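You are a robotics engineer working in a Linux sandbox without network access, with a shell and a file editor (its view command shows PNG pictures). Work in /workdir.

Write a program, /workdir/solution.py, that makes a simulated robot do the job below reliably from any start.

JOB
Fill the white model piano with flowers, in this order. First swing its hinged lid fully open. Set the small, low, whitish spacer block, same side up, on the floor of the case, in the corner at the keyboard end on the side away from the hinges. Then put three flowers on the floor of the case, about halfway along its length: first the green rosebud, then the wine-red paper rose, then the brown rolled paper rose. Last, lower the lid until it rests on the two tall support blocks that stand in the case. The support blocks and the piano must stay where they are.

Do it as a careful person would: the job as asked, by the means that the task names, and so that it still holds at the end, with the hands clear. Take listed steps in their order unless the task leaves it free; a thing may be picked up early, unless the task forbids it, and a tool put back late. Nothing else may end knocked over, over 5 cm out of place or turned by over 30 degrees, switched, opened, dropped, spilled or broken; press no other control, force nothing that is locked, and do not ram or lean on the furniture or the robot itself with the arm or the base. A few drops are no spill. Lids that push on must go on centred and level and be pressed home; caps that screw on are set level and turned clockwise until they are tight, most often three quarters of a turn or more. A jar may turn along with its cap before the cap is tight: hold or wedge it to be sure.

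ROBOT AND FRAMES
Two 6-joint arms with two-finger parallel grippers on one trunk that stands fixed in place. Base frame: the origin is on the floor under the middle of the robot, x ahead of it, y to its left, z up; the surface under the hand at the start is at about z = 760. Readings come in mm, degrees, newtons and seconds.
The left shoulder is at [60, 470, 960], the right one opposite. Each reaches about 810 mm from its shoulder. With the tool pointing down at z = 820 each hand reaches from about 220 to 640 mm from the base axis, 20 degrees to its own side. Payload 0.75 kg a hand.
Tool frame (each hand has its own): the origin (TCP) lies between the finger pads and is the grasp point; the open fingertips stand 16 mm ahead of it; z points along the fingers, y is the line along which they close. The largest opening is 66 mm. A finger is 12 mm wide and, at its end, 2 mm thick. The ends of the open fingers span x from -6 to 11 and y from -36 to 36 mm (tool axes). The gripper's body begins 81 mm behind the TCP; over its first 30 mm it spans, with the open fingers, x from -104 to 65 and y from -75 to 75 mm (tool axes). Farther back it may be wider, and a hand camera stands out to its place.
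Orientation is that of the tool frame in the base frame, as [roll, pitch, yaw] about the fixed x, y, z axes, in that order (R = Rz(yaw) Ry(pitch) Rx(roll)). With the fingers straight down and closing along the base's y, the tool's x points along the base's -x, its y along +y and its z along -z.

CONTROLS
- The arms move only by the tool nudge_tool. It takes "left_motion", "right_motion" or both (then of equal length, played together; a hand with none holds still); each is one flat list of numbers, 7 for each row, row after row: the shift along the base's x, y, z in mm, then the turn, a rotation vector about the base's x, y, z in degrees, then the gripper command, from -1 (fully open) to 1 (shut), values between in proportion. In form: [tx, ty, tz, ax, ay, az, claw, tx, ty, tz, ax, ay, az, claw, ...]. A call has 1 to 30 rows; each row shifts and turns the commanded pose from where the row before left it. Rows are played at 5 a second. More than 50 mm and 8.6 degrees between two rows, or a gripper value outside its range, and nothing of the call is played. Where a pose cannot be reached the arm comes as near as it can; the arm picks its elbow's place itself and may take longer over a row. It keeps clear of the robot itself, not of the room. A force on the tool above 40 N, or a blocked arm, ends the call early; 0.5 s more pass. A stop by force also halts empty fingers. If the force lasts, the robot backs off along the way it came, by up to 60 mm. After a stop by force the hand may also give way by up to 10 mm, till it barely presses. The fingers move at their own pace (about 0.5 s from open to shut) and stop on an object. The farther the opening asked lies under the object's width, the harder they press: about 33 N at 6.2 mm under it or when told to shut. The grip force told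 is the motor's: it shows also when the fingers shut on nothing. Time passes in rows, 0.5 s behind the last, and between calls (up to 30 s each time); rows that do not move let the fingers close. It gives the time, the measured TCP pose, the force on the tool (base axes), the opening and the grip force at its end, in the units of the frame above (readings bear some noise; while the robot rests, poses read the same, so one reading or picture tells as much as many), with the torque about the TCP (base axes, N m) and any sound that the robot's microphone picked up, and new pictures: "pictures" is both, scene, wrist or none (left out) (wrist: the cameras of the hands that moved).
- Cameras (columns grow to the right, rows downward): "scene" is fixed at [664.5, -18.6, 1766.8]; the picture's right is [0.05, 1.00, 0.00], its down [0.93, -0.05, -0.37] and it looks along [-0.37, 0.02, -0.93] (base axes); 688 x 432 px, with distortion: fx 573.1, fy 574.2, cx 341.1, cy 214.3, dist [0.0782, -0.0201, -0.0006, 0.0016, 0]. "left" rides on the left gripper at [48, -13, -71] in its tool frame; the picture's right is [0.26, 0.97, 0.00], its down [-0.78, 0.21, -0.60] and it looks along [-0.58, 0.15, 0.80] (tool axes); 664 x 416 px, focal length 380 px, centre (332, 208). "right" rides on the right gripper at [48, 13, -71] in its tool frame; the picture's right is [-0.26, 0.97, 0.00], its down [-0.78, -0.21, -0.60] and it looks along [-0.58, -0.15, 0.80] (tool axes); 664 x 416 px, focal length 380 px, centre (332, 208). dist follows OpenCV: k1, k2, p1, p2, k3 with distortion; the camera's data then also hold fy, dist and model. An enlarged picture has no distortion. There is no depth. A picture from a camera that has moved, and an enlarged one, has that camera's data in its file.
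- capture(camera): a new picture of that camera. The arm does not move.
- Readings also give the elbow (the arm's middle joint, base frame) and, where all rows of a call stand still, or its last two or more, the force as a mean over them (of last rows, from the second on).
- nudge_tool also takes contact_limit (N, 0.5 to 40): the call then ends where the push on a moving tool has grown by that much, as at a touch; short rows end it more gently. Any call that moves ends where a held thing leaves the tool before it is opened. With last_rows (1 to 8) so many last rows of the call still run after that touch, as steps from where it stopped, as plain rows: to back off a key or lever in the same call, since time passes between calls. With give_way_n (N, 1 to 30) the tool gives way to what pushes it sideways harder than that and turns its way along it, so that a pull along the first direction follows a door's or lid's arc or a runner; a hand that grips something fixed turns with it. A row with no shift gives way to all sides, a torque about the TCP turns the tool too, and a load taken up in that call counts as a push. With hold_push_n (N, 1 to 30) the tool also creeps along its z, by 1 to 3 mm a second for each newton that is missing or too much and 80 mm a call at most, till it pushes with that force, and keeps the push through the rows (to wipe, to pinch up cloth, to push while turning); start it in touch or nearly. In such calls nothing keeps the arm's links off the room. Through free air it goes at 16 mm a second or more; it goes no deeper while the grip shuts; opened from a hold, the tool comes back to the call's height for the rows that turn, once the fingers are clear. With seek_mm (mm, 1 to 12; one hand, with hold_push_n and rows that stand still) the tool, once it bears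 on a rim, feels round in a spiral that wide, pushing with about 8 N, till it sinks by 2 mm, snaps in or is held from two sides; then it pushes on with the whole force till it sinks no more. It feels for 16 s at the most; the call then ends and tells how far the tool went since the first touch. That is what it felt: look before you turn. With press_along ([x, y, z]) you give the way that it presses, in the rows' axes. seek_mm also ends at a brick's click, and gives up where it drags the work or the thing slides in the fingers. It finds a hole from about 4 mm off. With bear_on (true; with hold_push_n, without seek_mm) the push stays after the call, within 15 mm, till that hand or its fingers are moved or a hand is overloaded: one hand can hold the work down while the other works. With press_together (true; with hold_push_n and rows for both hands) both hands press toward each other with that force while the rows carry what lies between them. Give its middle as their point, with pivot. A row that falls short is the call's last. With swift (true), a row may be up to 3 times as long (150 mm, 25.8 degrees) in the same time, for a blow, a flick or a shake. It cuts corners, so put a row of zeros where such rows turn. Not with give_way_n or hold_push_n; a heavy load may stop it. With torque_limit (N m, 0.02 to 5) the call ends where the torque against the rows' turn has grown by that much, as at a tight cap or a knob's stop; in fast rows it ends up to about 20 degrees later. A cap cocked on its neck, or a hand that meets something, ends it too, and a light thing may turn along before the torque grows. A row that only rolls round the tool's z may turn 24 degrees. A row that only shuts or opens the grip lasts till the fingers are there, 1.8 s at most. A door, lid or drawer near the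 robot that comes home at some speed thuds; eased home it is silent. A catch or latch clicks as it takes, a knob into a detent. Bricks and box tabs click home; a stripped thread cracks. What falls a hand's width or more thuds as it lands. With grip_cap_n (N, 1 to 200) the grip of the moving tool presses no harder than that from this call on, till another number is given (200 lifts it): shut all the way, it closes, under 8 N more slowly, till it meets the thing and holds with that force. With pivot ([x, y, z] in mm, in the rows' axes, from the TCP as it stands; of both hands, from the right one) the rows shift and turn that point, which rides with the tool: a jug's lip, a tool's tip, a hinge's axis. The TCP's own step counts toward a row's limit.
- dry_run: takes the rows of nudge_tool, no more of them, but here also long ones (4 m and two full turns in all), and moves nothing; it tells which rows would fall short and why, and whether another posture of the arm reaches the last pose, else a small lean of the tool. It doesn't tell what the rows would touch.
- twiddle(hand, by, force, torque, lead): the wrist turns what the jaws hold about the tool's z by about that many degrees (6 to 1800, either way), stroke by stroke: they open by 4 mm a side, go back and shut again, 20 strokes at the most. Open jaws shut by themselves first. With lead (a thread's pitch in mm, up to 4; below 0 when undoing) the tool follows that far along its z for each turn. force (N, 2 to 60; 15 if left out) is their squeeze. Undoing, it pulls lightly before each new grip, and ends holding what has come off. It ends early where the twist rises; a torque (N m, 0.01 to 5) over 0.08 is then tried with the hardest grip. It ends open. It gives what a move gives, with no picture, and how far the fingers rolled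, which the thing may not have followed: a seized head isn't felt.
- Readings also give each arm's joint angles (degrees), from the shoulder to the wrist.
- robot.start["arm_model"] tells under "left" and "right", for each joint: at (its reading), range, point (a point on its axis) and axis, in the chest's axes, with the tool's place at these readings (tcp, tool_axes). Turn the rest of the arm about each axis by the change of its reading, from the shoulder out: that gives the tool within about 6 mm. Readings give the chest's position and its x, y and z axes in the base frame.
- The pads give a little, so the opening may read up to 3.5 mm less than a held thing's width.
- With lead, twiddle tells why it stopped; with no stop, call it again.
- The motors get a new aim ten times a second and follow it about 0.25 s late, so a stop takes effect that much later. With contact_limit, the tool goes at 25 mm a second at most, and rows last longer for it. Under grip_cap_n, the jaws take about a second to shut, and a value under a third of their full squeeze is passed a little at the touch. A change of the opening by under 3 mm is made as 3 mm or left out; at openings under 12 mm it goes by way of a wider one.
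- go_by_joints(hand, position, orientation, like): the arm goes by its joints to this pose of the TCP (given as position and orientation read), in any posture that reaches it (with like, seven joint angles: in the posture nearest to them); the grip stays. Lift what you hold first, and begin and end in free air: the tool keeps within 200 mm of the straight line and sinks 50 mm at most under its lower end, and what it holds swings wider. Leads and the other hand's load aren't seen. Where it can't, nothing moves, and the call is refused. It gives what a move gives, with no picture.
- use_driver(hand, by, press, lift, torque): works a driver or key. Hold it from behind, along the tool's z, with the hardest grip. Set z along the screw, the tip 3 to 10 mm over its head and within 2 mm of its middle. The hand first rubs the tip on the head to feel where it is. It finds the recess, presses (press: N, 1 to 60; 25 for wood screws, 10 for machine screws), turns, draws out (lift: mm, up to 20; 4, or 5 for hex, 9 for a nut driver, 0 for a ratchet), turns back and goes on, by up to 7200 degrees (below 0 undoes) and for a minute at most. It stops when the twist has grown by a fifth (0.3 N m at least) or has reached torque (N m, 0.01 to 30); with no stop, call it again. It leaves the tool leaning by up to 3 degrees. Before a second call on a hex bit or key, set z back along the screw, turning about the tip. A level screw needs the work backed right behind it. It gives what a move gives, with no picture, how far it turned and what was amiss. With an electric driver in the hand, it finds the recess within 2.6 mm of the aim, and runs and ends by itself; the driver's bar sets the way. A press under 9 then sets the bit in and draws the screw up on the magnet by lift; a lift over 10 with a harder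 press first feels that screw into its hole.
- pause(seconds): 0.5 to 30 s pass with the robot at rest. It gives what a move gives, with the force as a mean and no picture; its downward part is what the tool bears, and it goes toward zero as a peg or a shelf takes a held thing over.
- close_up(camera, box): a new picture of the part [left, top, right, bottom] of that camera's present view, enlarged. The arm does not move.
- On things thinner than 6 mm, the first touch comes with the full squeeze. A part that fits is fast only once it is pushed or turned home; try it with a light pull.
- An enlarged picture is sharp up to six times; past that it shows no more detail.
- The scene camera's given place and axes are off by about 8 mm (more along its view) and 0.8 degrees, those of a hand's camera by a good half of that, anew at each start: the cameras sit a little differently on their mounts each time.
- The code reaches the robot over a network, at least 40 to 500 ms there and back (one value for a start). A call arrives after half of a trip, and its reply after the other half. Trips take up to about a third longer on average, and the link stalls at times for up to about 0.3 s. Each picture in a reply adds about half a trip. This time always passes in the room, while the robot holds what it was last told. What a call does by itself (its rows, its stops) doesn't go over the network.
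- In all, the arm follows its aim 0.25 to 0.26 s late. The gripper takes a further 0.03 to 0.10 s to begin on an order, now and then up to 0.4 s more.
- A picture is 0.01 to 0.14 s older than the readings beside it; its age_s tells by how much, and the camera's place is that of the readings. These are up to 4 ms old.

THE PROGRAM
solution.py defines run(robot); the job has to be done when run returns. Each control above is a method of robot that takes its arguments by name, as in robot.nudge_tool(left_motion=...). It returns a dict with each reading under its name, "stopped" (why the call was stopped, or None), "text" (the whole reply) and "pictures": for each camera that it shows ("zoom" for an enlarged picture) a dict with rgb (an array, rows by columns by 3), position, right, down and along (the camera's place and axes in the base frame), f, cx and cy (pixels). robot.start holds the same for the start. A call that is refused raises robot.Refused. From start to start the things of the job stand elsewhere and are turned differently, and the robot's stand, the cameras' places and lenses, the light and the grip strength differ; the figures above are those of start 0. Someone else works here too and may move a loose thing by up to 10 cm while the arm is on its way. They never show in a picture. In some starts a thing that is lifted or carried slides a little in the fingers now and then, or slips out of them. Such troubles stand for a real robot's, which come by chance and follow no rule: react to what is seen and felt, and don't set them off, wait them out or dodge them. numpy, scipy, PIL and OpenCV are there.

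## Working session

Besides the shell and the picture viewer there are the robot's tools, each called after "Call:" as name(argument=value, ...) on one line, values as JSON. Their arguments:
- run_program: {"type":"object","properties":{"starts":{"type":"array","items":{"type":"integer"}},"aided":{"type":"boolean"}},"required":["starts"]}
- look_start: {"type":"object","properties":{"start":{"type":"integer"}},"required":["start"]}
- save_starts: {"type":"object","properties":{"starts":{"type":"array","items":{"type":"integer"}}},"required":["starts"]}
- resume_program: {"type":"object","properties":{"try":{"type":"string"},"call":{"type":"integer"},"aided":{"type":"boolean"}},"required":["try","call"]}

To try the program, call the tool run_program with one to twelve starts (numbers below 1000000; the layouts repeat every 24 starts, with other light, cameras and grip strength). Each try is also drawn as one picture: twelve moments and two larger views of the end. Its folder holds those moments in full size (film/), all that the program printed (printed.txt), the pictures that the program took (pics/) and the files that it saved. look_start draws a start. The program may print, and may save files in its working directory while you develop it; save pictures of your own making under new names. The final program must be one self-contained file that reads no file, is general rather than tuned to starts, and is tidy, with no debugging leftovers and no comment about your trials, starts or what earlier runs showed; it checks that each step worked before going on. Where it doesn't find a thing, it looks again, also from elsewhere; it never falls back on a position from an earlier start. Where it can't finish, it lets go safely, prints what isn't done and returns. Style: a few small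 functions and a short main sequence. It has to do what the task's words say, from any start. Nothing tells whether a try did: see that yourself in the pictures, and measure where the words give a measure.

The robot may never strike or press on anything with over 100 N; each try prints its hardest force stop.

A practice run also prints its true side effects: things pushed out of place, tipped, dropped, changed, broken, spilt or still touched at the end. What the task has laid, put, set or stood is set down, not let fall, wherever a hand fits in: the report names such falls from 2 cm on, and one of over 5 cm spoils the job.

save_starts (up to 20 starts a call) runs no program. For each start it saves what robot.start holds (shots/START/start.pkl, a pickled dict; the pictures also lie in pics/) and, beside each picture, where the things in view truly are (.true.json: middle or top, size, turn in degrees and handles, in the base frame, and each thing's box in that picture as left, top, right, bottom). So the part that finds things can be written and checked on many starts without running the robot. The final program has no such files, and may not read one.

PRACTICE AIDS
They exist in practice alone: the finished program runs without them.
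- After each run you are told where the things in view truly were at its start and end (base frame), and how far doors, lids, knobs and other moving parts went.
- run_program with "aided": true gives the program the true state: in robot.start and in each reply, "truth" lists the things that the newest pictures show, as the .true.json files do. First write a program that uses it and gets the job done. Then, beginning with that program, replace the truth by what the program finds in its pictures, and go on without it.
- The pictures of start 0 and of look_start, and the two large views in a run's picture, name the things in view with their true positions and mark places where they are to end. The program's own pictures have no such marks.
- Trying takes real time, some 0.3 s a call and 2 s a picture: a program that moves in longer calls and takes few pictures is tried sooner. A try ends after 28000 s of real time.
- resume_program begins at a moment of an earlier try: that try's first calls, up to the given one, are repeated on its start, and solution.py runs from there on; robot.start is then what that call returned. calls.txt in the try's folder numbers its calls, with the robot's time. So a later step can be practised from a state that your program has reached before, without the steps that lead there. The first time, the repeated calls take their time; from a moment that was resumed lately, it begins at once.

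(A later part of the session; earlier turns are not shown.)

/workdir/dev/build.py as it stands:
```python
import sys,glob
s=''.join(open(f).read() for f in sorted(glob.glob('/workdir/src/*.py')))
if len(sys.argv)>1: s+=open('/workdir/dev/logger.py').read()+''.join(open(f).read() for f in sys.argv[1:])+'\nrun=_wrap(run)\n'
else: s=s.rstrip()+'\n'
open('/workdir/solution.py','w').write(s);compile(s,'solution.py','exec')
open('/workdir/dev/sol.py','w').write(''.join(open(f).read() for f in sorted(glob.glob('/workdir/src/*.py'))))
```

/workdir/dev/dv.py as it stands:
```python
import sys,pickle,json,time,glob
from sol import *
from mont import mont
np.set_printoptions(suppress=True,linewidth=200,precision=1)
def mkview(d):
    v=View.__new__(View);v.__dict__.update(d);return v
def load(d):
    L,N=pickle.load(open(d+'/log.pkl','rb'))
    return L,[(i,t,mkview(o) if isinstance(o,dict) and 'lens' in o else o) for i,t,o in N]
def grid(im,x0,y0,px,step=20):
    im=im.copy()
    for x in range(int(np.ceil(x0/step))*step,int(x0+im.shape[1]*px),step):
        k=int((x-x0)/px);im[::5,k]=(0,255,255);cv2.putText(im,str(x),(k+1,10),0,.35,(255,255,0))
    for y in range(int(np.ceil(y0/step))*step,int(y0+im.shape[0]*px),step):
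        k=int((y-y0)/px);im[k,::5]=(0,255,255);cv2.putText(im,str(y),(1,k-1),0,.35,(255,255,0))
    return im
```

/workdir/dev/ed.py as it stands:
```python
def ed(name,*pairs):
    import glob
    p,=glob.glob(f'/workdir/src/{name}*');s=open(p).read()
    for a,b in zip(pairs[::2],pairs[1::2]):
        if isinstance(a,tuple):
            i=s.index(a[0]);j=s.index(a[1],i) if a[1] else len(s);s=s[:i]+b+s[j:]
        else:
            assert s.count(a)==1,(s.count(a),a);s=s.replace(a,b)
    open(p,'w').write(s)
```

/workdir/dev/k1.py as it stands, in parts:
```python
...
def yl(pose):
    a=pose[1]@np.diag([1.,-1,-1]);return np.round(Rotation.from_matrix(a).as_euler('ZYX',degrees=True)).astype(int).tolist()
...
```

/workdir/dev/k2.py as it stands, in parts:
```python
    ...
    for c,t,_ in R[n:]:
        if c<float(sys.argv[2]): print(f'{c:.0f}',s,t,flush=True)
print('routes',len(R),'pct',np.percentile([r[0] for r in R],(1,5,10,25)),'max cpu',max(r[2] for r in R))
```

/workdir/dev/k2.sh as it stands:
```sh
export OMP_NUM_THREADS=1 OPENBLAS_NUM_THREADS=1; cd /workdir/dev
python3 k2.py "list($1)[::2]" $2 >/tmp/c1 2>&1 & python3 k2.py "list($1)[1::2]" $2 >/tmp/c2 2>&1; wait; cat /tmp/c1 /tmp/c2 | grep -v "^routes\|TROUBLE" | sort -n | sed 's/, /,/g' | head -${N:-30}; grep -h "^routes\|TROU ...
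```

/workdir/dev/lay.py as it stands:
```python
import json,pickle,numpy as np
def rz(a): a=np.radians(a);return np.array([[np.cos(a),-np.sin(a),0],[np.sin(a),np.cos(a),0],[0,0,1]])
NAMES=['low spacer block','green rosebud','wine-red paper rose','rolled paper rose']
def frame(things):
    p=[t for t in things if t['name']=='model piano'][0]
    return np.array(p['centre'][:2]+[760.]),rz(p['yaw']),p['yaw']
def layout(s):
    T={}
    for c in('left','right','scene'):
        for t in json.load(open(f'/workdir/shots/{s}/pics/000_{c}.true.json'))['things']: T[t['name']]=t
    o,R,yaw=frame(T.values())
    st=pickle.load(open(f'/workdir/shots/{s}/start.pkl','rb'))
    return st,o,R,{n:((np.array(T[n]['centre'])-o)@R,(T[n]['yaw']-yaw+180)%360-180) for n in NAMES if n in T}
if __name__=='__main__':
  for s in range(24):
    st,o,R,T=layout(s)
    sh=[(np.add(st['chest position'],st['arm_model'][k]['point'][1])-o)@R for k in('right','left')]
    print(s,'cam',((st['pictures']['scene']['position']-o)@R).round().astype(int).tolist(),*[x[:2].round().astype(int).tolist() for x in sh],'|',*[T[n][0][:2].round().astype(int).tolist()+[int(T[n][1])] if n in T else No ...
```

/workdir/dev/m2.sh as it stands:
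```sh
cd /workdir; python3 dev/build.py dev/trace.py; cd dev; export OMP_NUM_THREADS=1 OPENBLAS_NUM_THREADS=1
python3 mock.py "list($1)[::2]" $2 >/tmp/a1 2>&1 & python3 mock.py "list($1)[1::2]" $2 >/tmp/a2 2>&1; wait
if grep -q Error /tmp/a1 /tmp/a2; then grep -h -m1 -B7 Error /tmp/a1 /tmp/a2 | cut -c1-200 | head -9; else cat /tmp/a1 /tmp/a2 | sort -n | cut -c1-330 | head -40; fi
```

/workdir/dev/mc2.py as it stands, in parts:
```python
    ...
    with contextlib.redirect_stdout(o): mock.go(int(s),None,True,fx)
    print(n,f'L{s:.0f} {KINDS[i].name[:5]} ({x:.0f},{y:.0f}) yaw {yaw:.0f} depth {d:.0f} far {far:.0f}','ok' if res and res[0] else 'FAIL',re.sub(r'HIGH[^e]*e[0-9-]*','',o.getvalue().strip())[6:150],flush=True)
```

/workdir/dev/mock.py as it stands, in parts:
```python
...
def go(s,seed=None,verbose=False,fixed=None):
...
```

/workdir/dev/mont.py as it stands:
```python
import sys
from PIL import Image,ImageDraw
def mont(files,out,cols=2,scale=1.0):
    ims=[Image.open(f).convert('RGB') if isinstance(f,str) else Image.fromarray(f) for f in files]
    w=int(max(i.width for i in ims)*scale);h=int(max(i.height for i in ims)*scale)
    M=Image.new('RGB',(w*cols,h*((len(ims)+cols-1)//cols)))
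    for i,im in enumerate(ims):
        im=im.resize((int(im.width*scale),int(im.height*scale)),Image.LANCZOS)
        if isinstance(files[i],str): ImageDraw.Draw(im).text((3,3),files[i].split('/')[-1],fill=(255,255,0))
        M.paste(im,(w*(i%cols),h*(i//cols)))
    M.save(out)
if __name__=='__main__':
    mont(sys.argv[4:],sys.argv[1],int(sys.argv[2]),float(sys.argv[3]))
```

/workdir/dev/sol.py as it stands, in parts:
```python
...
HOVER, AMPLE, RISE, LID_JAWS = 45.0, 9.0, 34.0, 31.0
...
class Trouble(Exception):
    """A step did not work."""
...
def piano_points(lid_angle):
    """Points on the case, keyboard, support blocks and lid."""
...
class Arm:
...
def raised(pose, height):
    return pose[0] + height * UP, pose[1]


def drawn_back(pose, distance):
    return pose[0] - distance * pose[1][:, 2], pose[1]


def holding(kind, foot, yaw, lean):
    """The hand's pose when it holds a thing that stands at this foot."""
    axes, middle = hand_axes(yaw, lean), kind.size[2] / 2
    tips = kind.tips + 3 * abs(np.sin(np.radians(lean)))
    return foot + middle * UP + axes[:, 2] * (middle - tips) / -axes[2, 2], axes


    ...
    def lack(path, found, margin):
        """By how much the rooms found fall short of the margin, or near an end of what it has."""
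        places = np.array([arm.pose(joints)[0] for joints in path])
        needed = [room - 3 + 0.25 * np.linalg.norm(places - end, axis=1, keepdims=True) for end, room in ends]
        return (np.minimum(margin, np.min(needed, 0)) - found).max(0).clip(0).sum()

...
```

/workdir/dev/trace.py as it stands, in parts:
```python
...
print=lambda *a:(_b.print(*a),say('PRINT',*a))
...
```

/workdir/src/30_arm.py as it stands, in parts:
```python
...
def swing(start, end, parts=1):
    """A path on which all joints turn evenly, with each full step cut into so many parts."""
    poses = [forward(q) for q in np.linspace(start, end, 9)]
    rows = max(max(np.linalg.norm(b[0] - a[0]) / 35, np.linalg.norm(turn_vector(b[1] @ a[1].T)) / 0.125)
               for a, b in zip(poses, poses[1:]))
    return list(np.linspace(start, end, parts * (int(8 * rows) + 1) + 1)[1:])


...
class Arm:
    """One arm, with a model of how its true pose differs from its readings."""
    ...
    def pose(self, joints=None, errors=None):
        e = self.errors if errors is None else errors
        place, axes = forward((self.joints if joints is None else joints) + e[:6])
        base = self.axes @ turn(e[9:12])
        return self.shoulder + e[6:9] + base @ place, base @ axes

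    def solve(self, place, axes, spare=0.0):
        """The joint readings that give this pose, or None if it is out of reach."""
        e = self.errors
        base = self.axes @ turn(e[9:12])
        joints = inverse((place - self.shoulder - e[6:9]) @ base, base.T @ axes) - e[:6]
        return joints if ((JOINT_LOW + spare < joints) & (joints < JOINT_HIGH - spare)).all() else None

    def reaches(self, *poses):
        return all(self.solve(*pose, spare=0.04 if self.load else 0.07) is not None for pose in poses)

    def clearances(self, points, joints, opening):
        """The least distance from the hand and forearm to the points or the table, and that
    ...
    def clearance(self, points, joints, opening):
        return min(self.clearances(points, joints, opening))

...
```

```bash
cd /workdir/dev && python3 - <<'EOF'
from ed import ed
ed('40','''            room = min(arm.clearance(points, joints, opening), 2 * AMPLE if bare else AMPLE / 2,
                       arm.clearance(points, arm.solve(*drawn_back(pose, HOVER)), opening))
''','''            room = min(arm.clearance(points, joints, opening), 2 * AMPLE if bare else AMPLE / 2,
                       *np.add(arm.clearances(points, arm.solve(*hover), opening), (4, 12)))
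''','''        pose = holding(thing.kind, thing.foot, thing.yaw + twist, lean)
        if arm.reaches(pose, drawn_back(pose, HOVER), raised(pose, 20)):''','''        pose = holding(thing.kind, thing.foot, thing.yaw + twist, lean)
        hover = drawn_back(pose, HOVER)
        if arm.reaches(pose, hover, raised(pose, 20)):''')
EOF
bash m2.sh 'range(24)' > /tmp/after.txt; f(){ sed -E 's/HIGH[^e]*e[0-9-]*//g; s/  */ /g; s/ [0-9]* s cpu.*//' $1 | cut -c1-150; }; diff <(f /tmp/before.txt) <(f /tmp/after.txt) | grep '^>'
```

```text
> 0 None r-15 18 > 9[ 20 -150] | s -5 9 > 3 | g-35 12 > 8 | w-20 15 > 5 | r-25 17 > 6 | [0, 136, 165]
> 5 None r-15 18 > 9[ 50 -150] | s 10 9 > 3 | g 35 18 > 5 | w 35 11 >-0 | r 30 17 > 5 | [0, 0, 120]
> 6 None r-20 18 > 9[ 10 -150] | s -5 14 > 4 | g-35 18 > 8 | w-15 18 > 4 | r-20 13 > 6 | [24, 148, 165]
> 9 None r-15 18 > 9[ 20 -150] | s 10 12 > 3 | g-25 9 > 6 | w 30 15 > 5 | r 25 17 > 8 | [0, 0, 122]
> 11 None r-15 18 > 9[ 30 -150] | s 10 9 > 3 | g-25 7 > 6 | w 35 15 > 5 | r 25 18 > 8 | [0, 147, 165]
> 12 None r 45 10 > 9[ 10 -150] | s 20 18 > 1 | g-35 8 > 8 | w-15 18 > 4 | r-30 12 > 7 | [0, 148, 165]
> 13 None r-15 18 > 9[ 10 -150] | s -5 17 > 3 | g 30 15 > 5 | w 25 15 > 3 | r 35 13 > 5 | [0, 0, 117]
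> 14 None r 20 18 > 9[ 140 -105] | s -5 13 > 3 | g 30 14 > 5 | w-15 18 > 4 | r 25 17 > 8 | [0, 0, 119]
> 16 None r-15 18 > 9[ 10 -150] | s 5 4 > 3 | g-20 15 > 5 | w-15 7 > 4 | r-30 12 > 7 | [0, 0, 165]
> 18 None r-15 18 > 9[ 20 -150] | s 10 7 > 3 | g-25 13 > 6 | w-15 15 > 4 | r 30 18 > 8 | [0, 0, 165]
> 19 None r 45 18 > 6[ 140 -145] | s 5 12 > 4 | g 30 9 > 5 | w-30 15 > 5 | r 20 14 > 9 | [0, 0, 119]
> 20 None r-15 18 > 9[ 10 -150] | s 0 18 > 3 | g 30 11 > 5 | w 35 12 > 5 | r-25 9 > 9 | [0, 147, 165]
```

```bash
cd /workdir/dev && cat > k3.py <<'EOF'
# load routes: rooms of the shortest few routes and of the chosen one
import mock,sol,io,contextlib
from dv import *
from k1 import yl
_pr=sol.plan_route
def pr(a,points,goal):
    def rooms(q):
        p=a.pose(q)[0];load=np.maximum(np.hypot(*(p-points).T[:2])-20,p[2]-points[:,2]-7).min()
        return np.array([*a.clearances(points,q,max(a.opening,a.width)),load,p[2]-18,-p[2]])
    try: path=_pr(a,points,goal)
    except Trouble: path=None
    if a.load and (path is None or max(a.pose(q)[0][2] for q in path)>135):
        f=lambda P:np.min([rooms(q) for q in P],0).round().astype(int).tolist()
        out.append(f'{a.side[0]} {a.load.kind.name[:4]} {a.pose()[0].round().astype(int).tolist()}{yl(a.pose())[:2]} > {a.pose(goal)[0].round().astype(int).tolist()}{yl(a.pose(goal))[:1]} ends {f([a.joints])[:4]}{f([goal])[:4]} direct {f(swing(a.joints,goal,2))} chosen {path and f(path)}')
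    if path is None: raise Trouble('x')
    return path
sol.plan_route=pr
for s in eval(sys.argv[1]):
    out=[]
    with contextlib.redirect_stdout(io.StringIO()): mock.go(s%24,s if s>23 else None,False)
    for o in out[:3]: print(s,o.replace(', ',','))
EOF
export OMP_NUM_THREADS=1 OPENBLAS_NUM_THREADS=1; (python3 k3.py '[0,6,11,12,20,22]' > /tmp/d1 & python3 k3.py '[8,15,16,17,18,23,1014]' > /tmp/d2; wait); cat /tmp/d1 /tmp/d2
```

```text
0 r gree [122,0,117][-105,-35] > [-38,-21,117][-135] ends [45,121,44,99][11,220,17,99] direct [11,124,9,95,-117] chosen [11,134,17,99,-165]
6 r gree [122,0,117][-105,-35] > [-38,-21,117][-135] ends [45,115,44,99][11,231,17,99] direct [11,122,9,95,-117] chosen [11,130,17,99,-165]
11 r wine [122,0,114][75,35] > [-39,18,114][45] ends [43,120,44,96][9,254,9,96] direct [9,126,9,95,-114] chosen [9,137,9,96,-165]
12 r gree [122,0,117][-105,-35] > [-38,-21,117][-135] ends [45,121,44,99][11,226,17,99] direct [11,124,9,95,-117] chosen [11,133,17,99,-165]
12 r roll [122,-140,30][45,-30] > [122,0,116][-165] ends [12,34,33,12][47,83,44,98] direct [-7,31,10,12,-116] chosen [16,34,17,26,-165]
20 r wine [122,0,114][75,35] > [-39,18,114][45] ends [43,120,44,96][9,259,6,96] direct [9,126,6,95,-114] chosen [9,137,6,96,-165]
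22 r gree [44,-151,32][82,-25] > [122,0,116][-150] ends [25,50,14,14][54,125,44,98] direct [-10,54,-19,15,-116] chosen [24,53,14,42,-165]
22 r roll [35,-148,30][-90,25] > [122,-140,30][-45] ends [27,58,11,12][47,22,33,12] direct [13,22,2,12,-32] chosen [20,22,11,12,-165]
8 r roll [122,-140,30][-135,25] > [122,0,115][0] ends [12,18,33,12][44,66,44,97] direct [-4,18,11,13,-115] chosen [16,18,12,29,-165]
15 r roll [122,-140,30][-135,35] > [122,0,116][15] ends [11,27,33,12][49,80,44,98] direct [-9,25,6,11,-116] chosen [16,27,15,26,-165]
16 r roll [122,-140,30][45,-30] > [122,0,116][-165] ends [12,34,33,12][47,83,44,98] direct [-7,31,10,12,-116] chosen [16,34,17,26,-165]
17 r roll [122,-140,30][-135,25] > [122,0,115][0] ends [12,23,33,12][44,74,44,97] direct [-4,23,11,13,-115] chosen [16,22,12,29,-165]
18 r roll [122,-140,30][-120,30] > [122,0,115][0] ends [17,11,33,12][42,82,44,97] direct [-5,11,11,13,-115] chosen [13,11,11,21,-165]
23 r roll [122,-140,30][-135,25] > [122,0,115][0] ends [12,19,33,12][44,83,44,97] direct [-4,24,11,13,-115] chosen [16,20,12,29,-165]
1014 r gree [122,0,117][-105,-35] > [-38,-21,117][-135] ends [45,121,44,99][11,216,17,99] direct [11,124,9,95,-117] chosen [11,135,17,99,-165]
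```

```bash
cd /workdir/dev && python3 - <<'EOF'
from ed import ed
ed('40','''    (margin, weight), least, choice = (12, 0.4) if arm.load else (25, 1.5), np.inf, None
''','''    margins, weight = ((12, 8, 6, 12), 0.4) if arm.load else ((25, 15, 0, 12), 1.5)
    least, choice = np.inf, None
''','weight * lack(path, found, margin)','weight * lack(path, found, margins)',
'not lack(path, found, -4 if arm.load else 0)','lack(path, found, 0) < 4',
'''    def lack(path, found, margin):
        """By how much the rooms found fall short of the margin, or near an end of what it has."""''',
'''    def lack(path, found, margins):
        """By how much the rooms found fall short of the margins, or near an end of what that end has."""''',
'np.minimum(margin, np.min','np.minimum(margins, np.min')
EOF
cd .. && python3 dev/build.py dev/trace.py && cd dev && sed -i 's/        if c<float(sys.argv\[2\]): print/        if c<float(sys.argv[2]) and c<min(map(float,t.split()[5:7]))-2: print/' k2.py && time N=22 bash k2.sh '[*range(1008,1032),*range(24,48)]' 15
```

```text
8 28 l set_down roll lid12 ends 15 19 (all 15 16) from [-50,-148,30][-90,10] to [140,-125,26][-75,10] at [93,-120,91]
9 1029 r set_down gree lid96 ends 24 16 (all 16 14) from [67,-147,32][87,-20] to [122,-140,30][60,-20] at [105,-142,39]
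9 45 r set_down gree lid96 ends 24 16 (all 18 14) from [67,-147,32][87,-20] to [122,-140,30][60,-20] at [105,-142,39]
10 1014 r set_down roll lid96 ends 20 17 (all 20 11) from [35,-148,30][-75,30] to [122,-140,30][-120,30] at [109,-141,33]
10 1016 r set_down gree lid96 ends 13 42 (all 12 42) from [117,-118,33][-79,30] to [122,0,116][-75,30] at [116,-110,38]
10 1018 r set_down roll lid96 ends 20 17 (all 20 11) from [35,-148,30][-75,30] to [122,-140,30][-120,30] at [109,-141,33]
10 1023 r set_down gree lid96 ends 13 54 (all 9 54) from [122,-140,30][45,-25] to [122,0,116][-150,-25] at [120,-129,66]
10 31 r set_down roll lid96 ends 12 42 (all 12 42) from [122,-140,30][-135,30] to [122,0,116][0,30] at [103,-99,91]
10 36 r set_down roll lid96 ends 12 42 (all 12 42) from [122,-140,30][-135,30] to [122,0,116][0,30] at [103,-99,91]
10 39 r set_down gree lid96 ends 13 54 (all 9 54) from [122,-140,30][45,-25] to [122,0,116][-150,-25] at [120,-129,66]
10 40 r set_down gree lid96 ends 13 54 (all 13 54) from [122,-140,30][45,-25] to [122,0,116][-150,-25] at [120,-129,66]
10 41 r set_down roll lid96 ends 12 42 (all 12 42) from [122,-140,30][-135,30] to [122,0,115][0,30] at [103,-99,91]
10 46 r set_down gree lid96 ends 25 17 (all 25 17) from [44,-151,32][82,-25] to [122,-140,30][60,-25] at [107,-142,30]
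11 1011 r set_down roll lid96 ends 15 44 (all 14 44) from [122,-140,30][-120,20] to [122,0,115][0,20] at [113,-88,81]
11 1011 r set_down roll lid96 ends 25 15 (all 25 14) from [35,-148,30][-90,20] to [122,-140,30][-120,20] at [96,-143,65]
11 1016 r set_down roll lid96 ends 19 16 (all 19 14) from [30,-149,31][-75,25] to [122,-140,30][-120,25] at [99,-142,56]
11 1019 r set_down roll lid96 ends 19 16 (all 19 14) from [30,-149,31][-75,25] to [122,-140,30][-120,25] at [99,-142,56]
11 1023 r set_down wine lid96 ends 25 41 (all 24 41) from [120,-110,30][22,25] to [122,0,114][75,25] at [114,-68,52]
11 1024 l set_down roll lid12 ends 42 15 (all 42 15) from [-256,-97,31][153,-15] to [-125,-145,30][120,-15] at [-158,-124,30]
11 1027 l set_down roll lid12 ends 14 14 (all 14 10) from [35,-148,30][-135,45] to [140,-145,27][-135,45] at [104,-143,28]
11 29 r set_down gree lid96 ends 48 22 (all 48 22) from [122,0,117][60,35] to [-38,-20,117][30,35] at [32,-3,114]
11 35 r set_down roll lid96 ends 19 16 (all 19 14) from [30,-149,31][-75,25] to [122,-140,30][-120,25] at [99,-142,56]
routes 732 pct [ 4.7  6.6 10.4 13.4] max cpu 1.221477789000005
routes 728 pct [ 5.5  7.1  9.7 13.5] max cpu 0.789195527000004
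real	6m26.213s
user	12m22.938s
sys	0m2.158s
```

```bash
cd /workdir/dev && cat > k4.py <<'EOF'
# dense clearance of all slides (not the lid's), in the mock
import mock,sol,io,contextlib
from dv import *
from k1 import yl
_sl=Arm.slide;R=[]
def sl(a,*poses,**k):
    f=sys._getframe(1);job=f.f_locals.get('self')
    if isinstance(job,Job) and 'lid' not in f.f_code.co_name:
        P=piano_points(job.lid);Q=[a.joints]+[a.solve(*p) for p in poses]
        if all(q is not None for q in Q):
            Q=np.vstack([np.linspace(p,q,8) for p,q in zip(Q,Q[1:])]);C=np.array([a.clearances(P,q,max(a.opening,a.width)) for q in Q])
            R.append((C[:,0].min(),C[:,1].min(),f'{a.side[0]} {f.f_code.co_name} ends {C[0].round()}{C[-1].round()} from {a.pose()[0].round().astype(int).tolist()}{yl(a.pose())[:2]} to {poses[-1][0].round().astype(int).tolist()}'))
    _sl(a,*poses,**k)
Arm.slide=sl
for s in eval(sys.argv[1]):
    n=len(R)
    with contextlib.redirect_stdout(io.StringIO()): mock.go(s%24,s if s>23 else None,False)
    for c,d,t in R[n:]: print(f'{c:.0f} {d:.0f}',s,t.replace(', ',','))
EOF
export OMP_NUM_THREADS=1 OPENBLAS_NUM_THREADS=1; (python3 k4.py 'range(1008,1032,2)' > /tmp/d1 & python3 k4.py 'range(1009,1032,2)' > /tmp/d2; wait); echo piano; cat /tmp/d1 /tmp/d2 | sort -n | head -8; echo table-only;  cat /tmp/d1 /tmp/d2 | grep -E "take|^[-0-9 ]* l " | sort -n | head -8; echo stand; cat /tmp/d1 /tmp/d2 | sort -k2 -n | head -12
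```

```text
piano
-1 213 1013 r set_down ends [  3. 213.][ -1. 213.] from [-40,19,88][30,35] to [-40,19,82]
-0 208 1013 r release ends [ -0. 208.][ 22. 219.] from [-40,19,82][30,35] to [-40,19,127]
1 94 1023 r release ends [ 1. 94.][ 23. 100.] from [37,-55,83][5,20] to [37,-55,128]
2 133 1010 r release ends [  2. 133.][ 17. 152.] from [-32,19,82][165,-35] to [-32,19,127]
2 237 1023 r set_down ends [  5. 237.][  3. 237.] from [-30,15,88][45,25] to [-30,15,82]
2 250 1016 r set_down ends [  5. 250.][  3. 250.] from [-30,15,88][45,25] to [-30,15,82]
2 91 1020 r release ends [ 2. 91.][23. 95.] from [37,-55,83][5,20] to [37,-55,128]
2 97 1029 r release ends [ 2. 97.][ 22. 103.] from [37,-55,83][5,15] to [37,-55,128]
table-only
6 10 1027 l set_down ends [ 8. 10.][ 6. 11.] from [140,-145,15][-135,45] to [140,-145,9]
6 67 1023 r take ends [16. 68.][ 6. 72.] from [113,-10,33][-16,20] to [104,-7,7]
6 72 1023 r take ends [ 6. 72.][11. 76.] from [104,-7,7][-16,20] to [104,-7,31]
6 9 1027 l release ends [ 6. 11.][21.  9.] from [140,-145,9][-135,45] to [140,-145,54]
7 116 1026 r take ends [  8. 116.][ 22. 122.] from [107,45,7][-18,10] to [106,45,31]
7 16 1024 r take ends [ 8. 17.][27. 18.] from [124,-80,5][172,-15] to [123,-80,29]
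7 204 1009 l take ends [ 16. 204.][  7. 207.] from [-126,-84,28][57,-40] to [-116,-69,8]
8 102 1031 r take ends [  8. 103.][ 17. 102.] from [109,-13,6][66,30] to [109,-14,30]
stand
13 2 1020 r take ends [21.  2.][13. 12.] from [17,-162,31][120,-30] to [10,-150,7]
10 4 1019 r take ends [18.  4.][10.  9.] from [116,-152,33][75,-20] to [119,-143,8]
8 4 1020 r take ends [16.  4.][8. 8.] from [108,-148,31][72,-35] to [113,-133,9]
10 5 1016 r take ends [20.  5.][10. 10.] from [120,-132,32][-79,30] to [118,-118,8]
12 5 1029 r take ends [22.  5.][12. 11.] from [132,-113,29][-63,30] to [126,-101,6]
23 5 1023 r take ends [35.  5.][23.  7.] from [93,-174,33][70,-25] to [97,-163,8]
13 6 1024 r take ends [21.  6.][13. 13.] from [17,-161,31][120,-30] to [10,-150,7]
9 6 1012 l set_down ends [9. 9.][10.  8.] from [100,-129,26][90,-20] to [100,-130,14]
16 7 1022 r take ends [32.  7.][16. 13.] from [127,-56,32][159,-30] to [115,-51,8]
23 7 1023 r take ends [23.  7.][29.  7.] from [97,-163,8][70,-25] to [97,-163,32]
8 7 1012 l release ends [10. 10.][ 9. 11.] from [100,-130,8][90,-20] to [100,-130,53]
10 8 1012 l set_down ends [10.  8.][10. 10.] from [100,-130,14][90,-20] to [100,-130,8]
```

```bash
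cd /workdir && cp -r src dev/src_060 && python3 dev/build.py dev/trace.py
```

```text
(no output)
```

Call:
run_program(starts=[248,249,250,251,252,253,254,255,256,257,258,259])

```text
start 248: the program ran to its end; ended at 526 s after 279 calls; force stops 0; side effects: none; picture: runs/060_start248/film.png
truly, at the start (base frame, mm): piano lid middle [499.0, -68.0, 873.0], turned to 11.9 degrees (shut 12.0, open 96.0); low spacer block middle [424.0, -210.0, 768.0], turned -27.0 degrees; piano case front corner top [415.0, -68.0, 835.0], turned -135.0 degrees; green rosebud middle [319.0, -76.0, 773.0], turned 101.0 degrees; piano case top [513.0, -57.0, 835.0], turned -135.0 degrees; wine-red paper rose middle [380.0, -134.0, 774.0], turned 143.0 degrees; rolled paper rose middle [570.0, 167.0, 768.0], turned -153.0 degrees; tall support block middle [530.0, -124.0, 853.0], turned -135.0 degrees; model piano middle [488.0, -78.0, 808.0], turned -135.0 degrees; sanding block middle [530.0, -361.0, 775.0], turned -45.0 degrees
truly, at the end (base frame, mm): piano lid middle [499.0, -68.0, 873.0], turned to 12.1 degrees (shut 12.0, open 96.0); green rosebud middle [496.0, -38.0, 848.0], turned 66.0 degrees; piano case top [513.0, -57.0, 835.0], turned -135.0 degrees; rolled paper rose middle [488.0, -72.0, 843.0], turned -13.0 degrees; piece of cream muslin middle [449.0, -721.0, 860.0], its own corners [[473.0, -599.0, 861.0], [329.0, -734.0, 861.0], [422.0, -838.0, 861.0], [566.0, -703.0, 861.0]], 100% lying open; sanding block middle [530.0, -361.0, 775.0], turned -45.0 degrees; tall support block middle [531.0, -123.0, 853.0], turned -135.0 degrees; sponge middle [647.0, -484.0, 776.0]
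truly, parts that move: piano lid turns from 12 (shut) to 96 (open) degrees: 11.9 at the start, 11.9 to 96 on the way, 12.1 at the end
Trouble: the spacer block is not where it was

start 249: the program ran to its end; ended at 443 s after 215 calls; force stops 0; side effects: none; picture: runs/060_start249/film.png
truly, at the start (base frame, mm): piano lid middle [499.0, -68.0, 873.0], turned to 11.9 degrees (shut 12.0, open 96.0); low spacer block middle [447.0, -194.0, 768.0], turned -173.0 degrees; green rosebud middle [330.0, -97.0, 773.0], turned -113.0 degrees; piano case top [513.0, -57.0, 835.0], turned -135.0 degrees; wine-red paper rose middle [374.0, -156.0, 774.0], turned 115.0 degrees; rolled paper rose middle [624.0, 184.0, 768.0], turned -47.0 degrees; tall support block middle [445.0, -38.0, 853.0], turned -135.0 degrees; tall support block middle [530.0, -124.0, 853.0], turned -135.0 degrees; model piano middle [488.0, -78.0, 808.0], turned -135.0 degrees
truly, at the end (base frame, mm): piano lid middle [499.0, -68.0, 873.0], turned to 11.9 degrees (shut 12.0, open 96.0); green rosebud middle [499.0, -42.0, 848.0], turned -136.0 degrees; piano case top [513.0, -57.0, 835.0], turned -135.0 degrees; rolled paper rose middle [484.0, -71.0, 843.0], turned -22.0 degrees; sanding block middle [530.0, -361.0, 775.0], turned -45.0 degrees; piece of cream muslin middle [449.0, -721.0, 860.0], its own corners [[473.0, -599.0, 861.0], [329.0, -734.0, 861.0], [422.0, -838.0, 861.0], [566.0, -703.0, 861.0]], 100% lying open; sponge middle [647.0, -484.0, 776.0]
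truly, parts that move: piano lid turns from 12 (shut) to 96 (open) degrees: 11.9 at the start, 11.9 to 96 on the way, 11.9 at the end

start 250: the program ran to its end; ended at 433 s after 194 calls; force stops 0; side effects: none; picture: runs/060_start250/film.png
truly, at the start (base frame, mm): piano lid middle [499.0, -68.0, 873.0], turned to 11.9 degrees (shut 12.0, open 96.0); low spacer block middle [445.0, -198.0, 768.0], turned -105.0 degrees; piano case front corner top [415.0, -68.0, 835.0], turned -135.0 degrees; green rosebud middle [289.0, -70.0, 773.0], turned -79.0 degrees; piano case top [513.0, -57.0, 835.0], turned -135.0 degrees; wine-red paper rose middle [368.0, -141.0, 774.0], turned -21.0 degrees; rolled paper rose middle [549.0, 187.0, 768.0], turned 19.0 degrees; tall support block middle [530.0, -124.0, 853.0], turned -135.0 degrees; model piano middle [488.0, -78.0, 808.0], turned -135.0 degrees
truly, at the end (base frame, mm): piano lid middle [499.0, -68.0, 873.0], turned to 11.9 degrees (shut 12.0, open 96.0); green rosebud middle [499.0, -42.0, 848.0], turned -92.0 degrees; piano case top [513.0, -57.0, 835.0], turned -135.0 degrees; wine-red paper rose middle [525.0, -72.0, 849.0], turned -4.0 degrees; rolled paper rose middle [485.0, -73.0, 843.0], turned -34.0 degrees; sanding block middle [530.0, -361.0, 775.0], turned -45.0 degrees; piece of cream muslin middle [449.0, -721.0, 860.0], its own corners [[473.0, -599.0, 861.0], [329.0, -734.0, 861.0], [422.0, -838.0, 861.0], [566.0, -703.0, 861.0]], 100% lying open; sponge middle [647.0, -484.0, 776.0]
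truly, parts that move: piano lid turns from 12 (shut) to 96 (open) degrees: 11.9 at the start, 11.9 to 96 on the way, 11.9 at the end

start 251: the program ran to its end; ended at 469 s after 212 calls; force stops 0; side effects: none; picture: runs/060_start251/film.png
truly, at the start (base frame, mm): piano lid middle [499.0, -68.0, 873.0], turned to 11.9 degrees (shut 12.0, open 96.0); low spacer block middle [450.0, -194.0, 768.0], turned -173.0 degrees; green rosebud middle [302.0, -59.0, 773.0], turned 165.0 degrees; piano case top [513.0, -57.0, 835.0], turned -135.0 degrees; wine-red paper rose middle [366.0, -166.0, 774.0], turned -114.0 degrees; rolled paper rose middle [516.0, 143.0, 768.0], turned -20.0 degrees; tall support block middle [530.0, -124.0, 853.0], turned -135.0 degrees; model piano middle [488.0, -78.0, 808.0], turned -135.0 degrees
truly, at the end (base frame, mm): piano lid middle [499.0, -68.0, 873.0], turned to 11.9 degrees (shut 12.0, open 96.0); green rosebud middle [500.0, -40.0, 848.0], turned -36.0 degrees; piano case top [513.0, -57.0, 835.0], turned -135.0 degrees; rolled paper rose middle [483.0, -70.0, 843.0], turned 144.0 degrees; sanding block middle [530.0, -361.0, 775.0], turned -45.0 degrees; piece of cream muslin middle [449.0, -721.0, 860.0], its own corners [[473.0, -599.0, 861.0], [329.0, -734.0, 861.0], [422.0, -838.0, 861.0], [566.0, -703.0, 861.0]], 100% lying open; tall support block middle [530.0, -124.0, 853.0], turned -135.0 degrees
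truly, parts that move: piano lid turns from 12 (shut) to 96 (open) degrees: 11.9 at the start, 11.9 to 96 on the way, 11.9 at the end

start 252: the program ran to its end; ended at 144 s after 44 calls; force stops 0; side effects: none; picture: runs/060_start252/film.png
truly, at the start (base frame, mm): piano lid middle [499.0, -68.0, 873.0], turned to 11.9 degrees (shut 12.0, open 96.0); low spacer block middle [373.0, -131.0, 768.0], turned -86.0 degrees; green rosebud middle [313.0, -61.0, 773.0], turned -33.0 degrees; piano case top [513.0, -57.0, 835.0], turned -135.0 degrees; wine-red paper rose middle [405.0, -191.0, 774.0], turned -153.0 degrees; rolled paper rose middle [580.0, 34.0, 768.0], turned 156.0 degrees; tall support block middle [445.0, -38.0, 853.0], turned -135.0 degrees; model piano middle [488.0, -78.0, 808.0], turned -135.0 degrees; tall support block middle [530.0, -124.0, 853.0], turned -135.0 degrees
truly, at the end (base frame, mm): piano lid middle [499.0, -68.0, 873.0], turned to 11.9 degrees (shut 12.0, open 96.0); low spacer block middle [373.0, -131.0, 768.0], turned -86.0 degrees; green rosebud middle [313.0, -61.0, 773.0], turned -33.0 degrees; piano case top [513.0, -57.0, 835.0], turned -135.0 degrees; wine-red paper rose middle [405.0, -191.0, 774.0], turned -153.0 degrees; rolled paper rose middle [678.0, 36.0, 768.0], turned 151.0 degrees; piece of cream muslin middle [449.0, -721.0, 860.0], its own corners [[473.0, -599.0, 861.0], [329.0, -734.0, 861.0], [422.0, -837.0, 861.0], [566.0, -703.0, 861.0]], 100% lying open; sanding block middle [530.0, -361.0, 775.0], turned -45.0 degrees; sponge middle [647.0, -484.0, 776.0]
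truly, parts that move: piano lid turns from 12 (shut) to 96 (open) degrees: 11.9 at the start, 11.9 to 11.9 on the way, 11.9 at the end
Trouble: the rolled paper rose is not where it was
Trouble: no hand reaches the rolled paper rose
Trouble: no hand reaches the rolled paper rose
Trouble: no hand reaches the rolled paper rose
Trouble: no hand reaches the rolled paper rose
Trouble: no hand reaches the rolled paper rose
Trouble: no hand reaches the rolled paper rose
Trouble: no hand reaches the rolled paper rose
Not done: bring the things within reach; open the lid; set the spacer block in the case; set the green rosebud in the case; set the wine-red paper rose in the case; set the rolled paper rose in the case; see that all lie in their places; lower the lid

start 253: the program ran to its end; ended at 470 s after 196 calls; force stops 0; side effects: none; picture: runs/060_start253/film.png
truly, at the start (base frame, mm): piano lid middle [499.0, -68.0, 873.0], turned to 11.9 degrees (shut 12.0, open 96.0); low spacer block middle [434.0, -204.0, 768.0], turned -72.0 degrees; piano case front corner top [415.0, -68.0, 835.0], turned -135.0 degrees; green rosebud middle [330.0, -89.0, 773.0], turned 175.0 degrees; piano case top [513.0, -57.0, 835.0], turned -135.0 degrees; wine-red paper rose middle [380.0, -134.0, 774.0], turned 150.0 degrees; rolled paper rose middle [484.0, 109.0, 768.0], turned -99.0 degrees; tall support block middle [530.0, -124.0, 853.0], turned -135.0 degrees; model piano middle [488.0, -78.0, 808.0], turned -135.0 degrees
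truly, at the end (base frame, mm): piano lid middle [499.0, -68.0, 873.0], turned to 11.9 degrees (shut 12.0, open 96.0); piano case top [513.0, -57.0, 835.0], turned -135.0 degrees; wine-red paper rose middle [524.0, -71.0, 849.0], turned 165.0 degrees; rolled paper rose middle [481.0, -66.0, 843.0], turned -152.0 degrees; sanding block middle [530.0, -361.0, 775.0], turned -45.0 degrees; piece of cream muslin middle [449.0, -721.0, 860.0], its own corners [[473.0, -599.0, 861.0], [329.0, -734.0, 861.0], [422.0, -837.0, 861.0], [566.0, -703.0, 861.0]], 100% lying open; tall support block middle [530.0, -124.0, 853.0], turned -135.0 degrees; sponge middle [647.0, -484.0, 776.0]
truly, parts that move: piano lid turns from 12 (shut) to 96 (open) degrees: 11.9 at the start, 11.9 to 96 on the way, 11.9 at the end

start 254: the program ran to its end; ended at 429 s after 203 calls; force stops 0; side effects: none; picture: runs/060_start254/film.png
truly, at the start (base frame, mm): piano lid middle [499.0, -68.0, 873.0], turned to 11.9 degrees (shut 12.0, open 96.0); low spacer block middle [465.0, -206.0, 768.0], turned -31.0 degrees; green rosebud middle [368.0, -124.0, 773.0], turned -21.0 degrees; piano case top [513.0, -57.0, 835.0], turned -135.0 degrees; wine-red paper rose middle [398.0, -182.0, 774.0], turned 32.0 degrees; rolled paper rose middle [549.0, 114.0, 768.0], turned 155.0 degrees; tall support block middle [445.0, -38.0, 853.0], turned -135.0 degrees; model piano middle [488.0, -78.0, 808.0], turned -135.0 degrees; tall support block middle [530.0, -124.0, 853.0], turned -135.0 degrees
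truly, at the end (base frame, mm): piano lid middle [499.0, -68.0, 873.0], turned to 11.9 degrees (shut 12.0, open 96.0); green rosebud middle [501.0, -37.0, 848.0], turned -29.0 degrees; piano case top [513.0, -57.0, 835.0], turned -135.0 degrees; rolled paper rose middle [483.0, -68.0, 843.0], turned -86.0 degrees; sanding block middle [530.0, -361.0, 775.0], turned -45.0 degrees; piece of cream muslin middle [449.0, -721.0, 860.0], its own corners [[473.0, -599.0, 861.0], [329.0, -734.0, 861.0], [422.0, -837.0, 861.0], [566.0, -703.0, 861.0]], 100% lying open; sponge middle [647.0, -484.0, 776.0]
truly, parts that move: piano lid turns from 12 (shut) to 96 (open) degrees: 11.9 at the start, 11.9 to 96 on the way, 11.9 at the end

start 255: the program ran to its end; ended at 629 s after 355 calls; force stops 0; side effects: none; picture: runs/060_start255/film.png
truly, at the start (base frame, mm): piano lid middle [499.0, -68.0, 873.0], turned to 11.9 degrees (shut 12.0, open 96.0); low spacer block middle [409.0, -147.0, 768.0], turned -61.0 degrees; piano case front corner top [415.0, -68.0, 835.0], turned -135.0 degrees; green rosebud middle [303.0, -29.0, 773.0], turned -125.0 degrees; piano case top [513.0, -57.0, 835.0], turned -135.0 degrees; wine-red paper rose middle [324.0, -89.0, 774.0], turned 157.0 degrees; rolled paper rose middle [489.0, 101.0, 768.0], turned 82.0 degrees; tall support block middle [445.0, -38.0, 853.0], turned -135.0 degrees; tall support block middle [530.0, -124.0, 853.0], turned -135.0 degrees; model piano middle [488.0, -78.0, 808.0], turned -135.0 degrees; sanding block middle [530.0, -361.0, 775.0], turned -45.0 degrees
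truly, at the end (base frame, mm): piano lid middle [499.0, -68.0, 873.0], turned to 11.9 degrees (shut 12.0, open 96.0); piano case top [513.0, -57.0, 835.0], turned -135.0 degrees; wine-red paper rose middle [526.0, -84.0, 849.0], turned -19.0 degrees; rolled paper rose middle [480.0, -68.0, 843.0], turned -50.0 degrees; piece of cream muslin middle [449.0, -721.0, 860.0], its own corners [[473.0, -599.0, 861.0], [329.0, -734.0, 861.0], [422.0, -838.0, 861.0], [566.0, -703.0, 861.0]], 100% lying open; sanding block middle [530.0, -361.0, 775.0], turned -45.0 degrees; sponge middle [647.0, -484.0, 776.0]
truly, parts that move: piano lid turns from 12 (shut) to 96 (open) degrees: 11.9 at the start, 11.9 to 96 on the way, 11.9 at the end

start 256: the program ran to its end; ended at 516 s after 224 calls; force stops 0; side effects: none; picture: runs/060_start256/film.png
truly, at the start (base frame, mm): piano lid middle [499.0, -68.0, 873.0], turned to 11.9 degrees (shut 12.0, open 96.0); low spacer block middle [375.0, -151.0, 768.0], turned -31.0 degrees; piano case front corner top [415.0, -68.0, 835.0], turned -135.0 degrees; green rosebud middle [310.0, -25.0, 773.0], turned 15.0 degrees; piano case top [513.0, -57.0, 835.0], turned -135.0 degrees; wine-red paper rose middle [342.0, -110.0, 774.0], turned 142.0 degrees; rolled paper rose middle [600.0, 172.0, 768.0], turned 123.0 degrees; tall support block middle [530.0, -124.0, 853.0], turned -135.0 degrees; model piano middle [488.0, -78.0, 808.0], turned -135.0 degrees; sanding block middle [530.0, -361.0, 775.0], turned -45.0 degrees
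truly, at the end (base frame, mm): piano lid middle [499.0, -68.0, 873.0], turned to 11.9 degrees (shut 12.0, open 96.0); low spacer block middle [423.0, -65.0, 843.0], turned -40.0 degrees; piano case top [513.0, -57.0, 835.0], turned -135.0 degrees; wine-red paper rose middle [517.0, -70.0, 849.0], turned -168.0 degrees; rolled paper rose middle [482.0, -71.0, 843.0], turned -22.0 degrees; piece of cream muslin middle [449.0, -721.0, 860.0], its own corners [[473.0, -599.0, 861.0], [329.0, -734.0, 861.0], [422.0, -838.0, 861.0], [566.0, -703.0, 861.0]], 100% lying open; sanding block middle [530.0, -361.0, 775.0], turned -45.0 degrees; sponge middle [647.0, -484.0, 776.0]
truly, parts that move: piano lid turns from 12 (shut) to 96 (open) degrees: 11.9 at the start, 11.9 to 96 on the way, 11.9 at the end

start 257: the program ran to its end; ended at 478 s after 230 calls; force stops 0; side effects: none; picture: runs/060_start257/film.png
truly, at the start (base frame, mm): piano lid middle [499.0, -68.0, 873.0], turned to 11.9 degrees (shut 12.0, open 96.0); low spacer block middle [454.0, -206.0, 768.0], turned 153.0 degrees; piano case front corner top [415.0, -68.0, 835.0], turned -135.0 degrees; green rosebud middle [351.0, -127.0, 773.0], turned -127.0 degrees; piano case top [513.0, -57.0, 835.0], turned -135.0 degrees; wine-red paper rose middle [402.0, -163.0, 774.0], turned 76.0 degrees; rolled paper rose middle [438.0, 85.0, 768.0], turned -179.0 degrees; tall support block middle [530.0, -124.0, 853.0], turned -135.0 degrees; model piano middle [488.0, -78.0, 808.0], turned -135.0 degrees; sanding block middle [530.0, -361.0, 775.0], turned -45.0 degrees
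truly, at the end (base frame, mm): piano lid middle [499.0, -68.0, 873.0], turned to 11.9 degrees (shut 12.0, open 96.0); piano case top [513.0, -57.0, 835.0], turned -135.0 degrees; rolled paper rose middle [488.0, -71.0, 843.0], turned -132.0 degrees; piece of cream muslin middle [449.0, -721.0, 860.0], its own corners [[473.0, -599.0, 861.0], [329.0, -734.0, 861.0], [422.0, -837.0, 861.0], [566.0, -703.0, 861.0]], 100% lying open; sanding block middle [530.0, -361.0, 775.0], turned -45.0 degrees; sponge middle [647.0, -484.0, 776.0]
truly, parts that move: piano lid turns from 12 (shut) to 96 (open) degrees: 11.9 at the start, 11.9 to 96 on the way, 11.9 at the end

start 258: the program ran to its end; ended at 521 s after 207 calls; force stops 0; side effects: none; picture: runs/060_start258/film.png
truly, at the start (base frame, mm): piano lid middle [499.0, -68.0, 873.0], turned to 11.9 degrees (shut 12.0, open 96.0); low spacer block middle [444.0, -185.0, 768.0], turned 27.0 degrees; piano case front corner top [415.0, -68.0, 835.0], turned -135.0 degrees; green rosebud middle [311.0, -24.0, 773.0], turned -125.0 degrees; piano case top [513.0, -57.0, 835.0], turned -135.0 degrees; wine-red paper rose middle [359.0, -154.0, 774.0], turned 131.0 degrees; rolled paper rose middle [503.0, 159.0, 768.0], turned -149.0 degrees; tall support block middle [530.0, -124.0, 853.0], turned -135.0 degrees; model piano middle [488.0, -78.0, 808.0], turned -135.0 degrees
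truly, at the end (base frame, mm): piano lid middle [499.0, -68.0, 873.0], turned to 11.9 degrees (shut 12.0, open 96.0); green rosebud middle [500.0, -38.0, 848.0], turned 13.0 degrees; piano case top [513.0, -57.0, 835.0], turned -135.0 degrees; rolled paper rose middle [485.0, -74.0, 843.0], turned 43.0 degrees; piece of cream muslin middle [449.0, -721.0, 860.0], its own corners [[473.0, -599.0, 861.0], [329.0, -734.0, 861.0], [422.0, -837.0, 861.0], [566.0, -703.0, 861.0]], 100% lying open; sanding block middle [530.0, -361.0, 775.0], turned -45.0 degrees; sponge middle [647.0, -484.0, 776.0]
truly, parts that move: piano lid turns from 12 (shut) to 96 (open) degrees: 11.9 at the start, 11.9 to 96 on the way, 11.9 at the end
Trouble: the wine-red paper rose is not where it was

start 259: the program ran to its end; ended at 784 s after 517 calls; force stops 0; side effects: none; picture: runs/060_start259/film.png
truly, at the start (base frame, mm): piano lid middle [499.0, -68.0, 873.0], turned to 11.9 degrees (shut 12.0, open 96.0); low spacer block middle [441.0, -212.0, 768.0], turned -1.0 degrees; green rosebud middle [350.0, -114.0, 773.0], turned 119.0 degrees; piano case top [513.0, -57.0, 835.0], turned -135.0 degrees; wine-red paper rose middle [381.0, -158.0, 774.0], turned 45.0 degrees; rolled paper rose middle [494.0, 76.0, 768.0], turned -28.0 degrees; tall support block middle [530.0, -124.0, 853.0], turned -135.0 degrees; model piano middle [488.0, -78.0, 808.0], turned -135.0 degrees; sanding block middle [530.0, -361.0, 775.0], turned -45.0 degrees
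truly, at the end (base frame, mm): piano lid middle [499.0, -68.0, 873.0], turned to 11.9 degrees (shut 12.0, open 96.0); piano case top [513.0, -57.0, 835.0], turned -135.0 degrees; rolled paper rose middle [485.0, -72.0, 843.0], turned 128.0 degrees; piece of cream muslin middle [449.0, -721.0, 860.0], its own corners [[473.0, -599.0, 861.0], [329.0, -734.0, 861.0], [422.0, -838.0, 861.0], [566.0, -703.0, 861.0]], 100% lying open; sanding block middle [530.0, -361.0, 775.0], turned -45.0 degrees; sponge middle [647.0, -484.0, 776.0]
truly, parts that move: piano lid turns from 12 (shut) to 96 (open) degrees: 11.9 at the start, 11.9 to 96 on the way, 11.9 at the end
Trouble: the wine-red paper rose is not in the right hand
Trouble: the wine-red paper rose is not in the right hand
```

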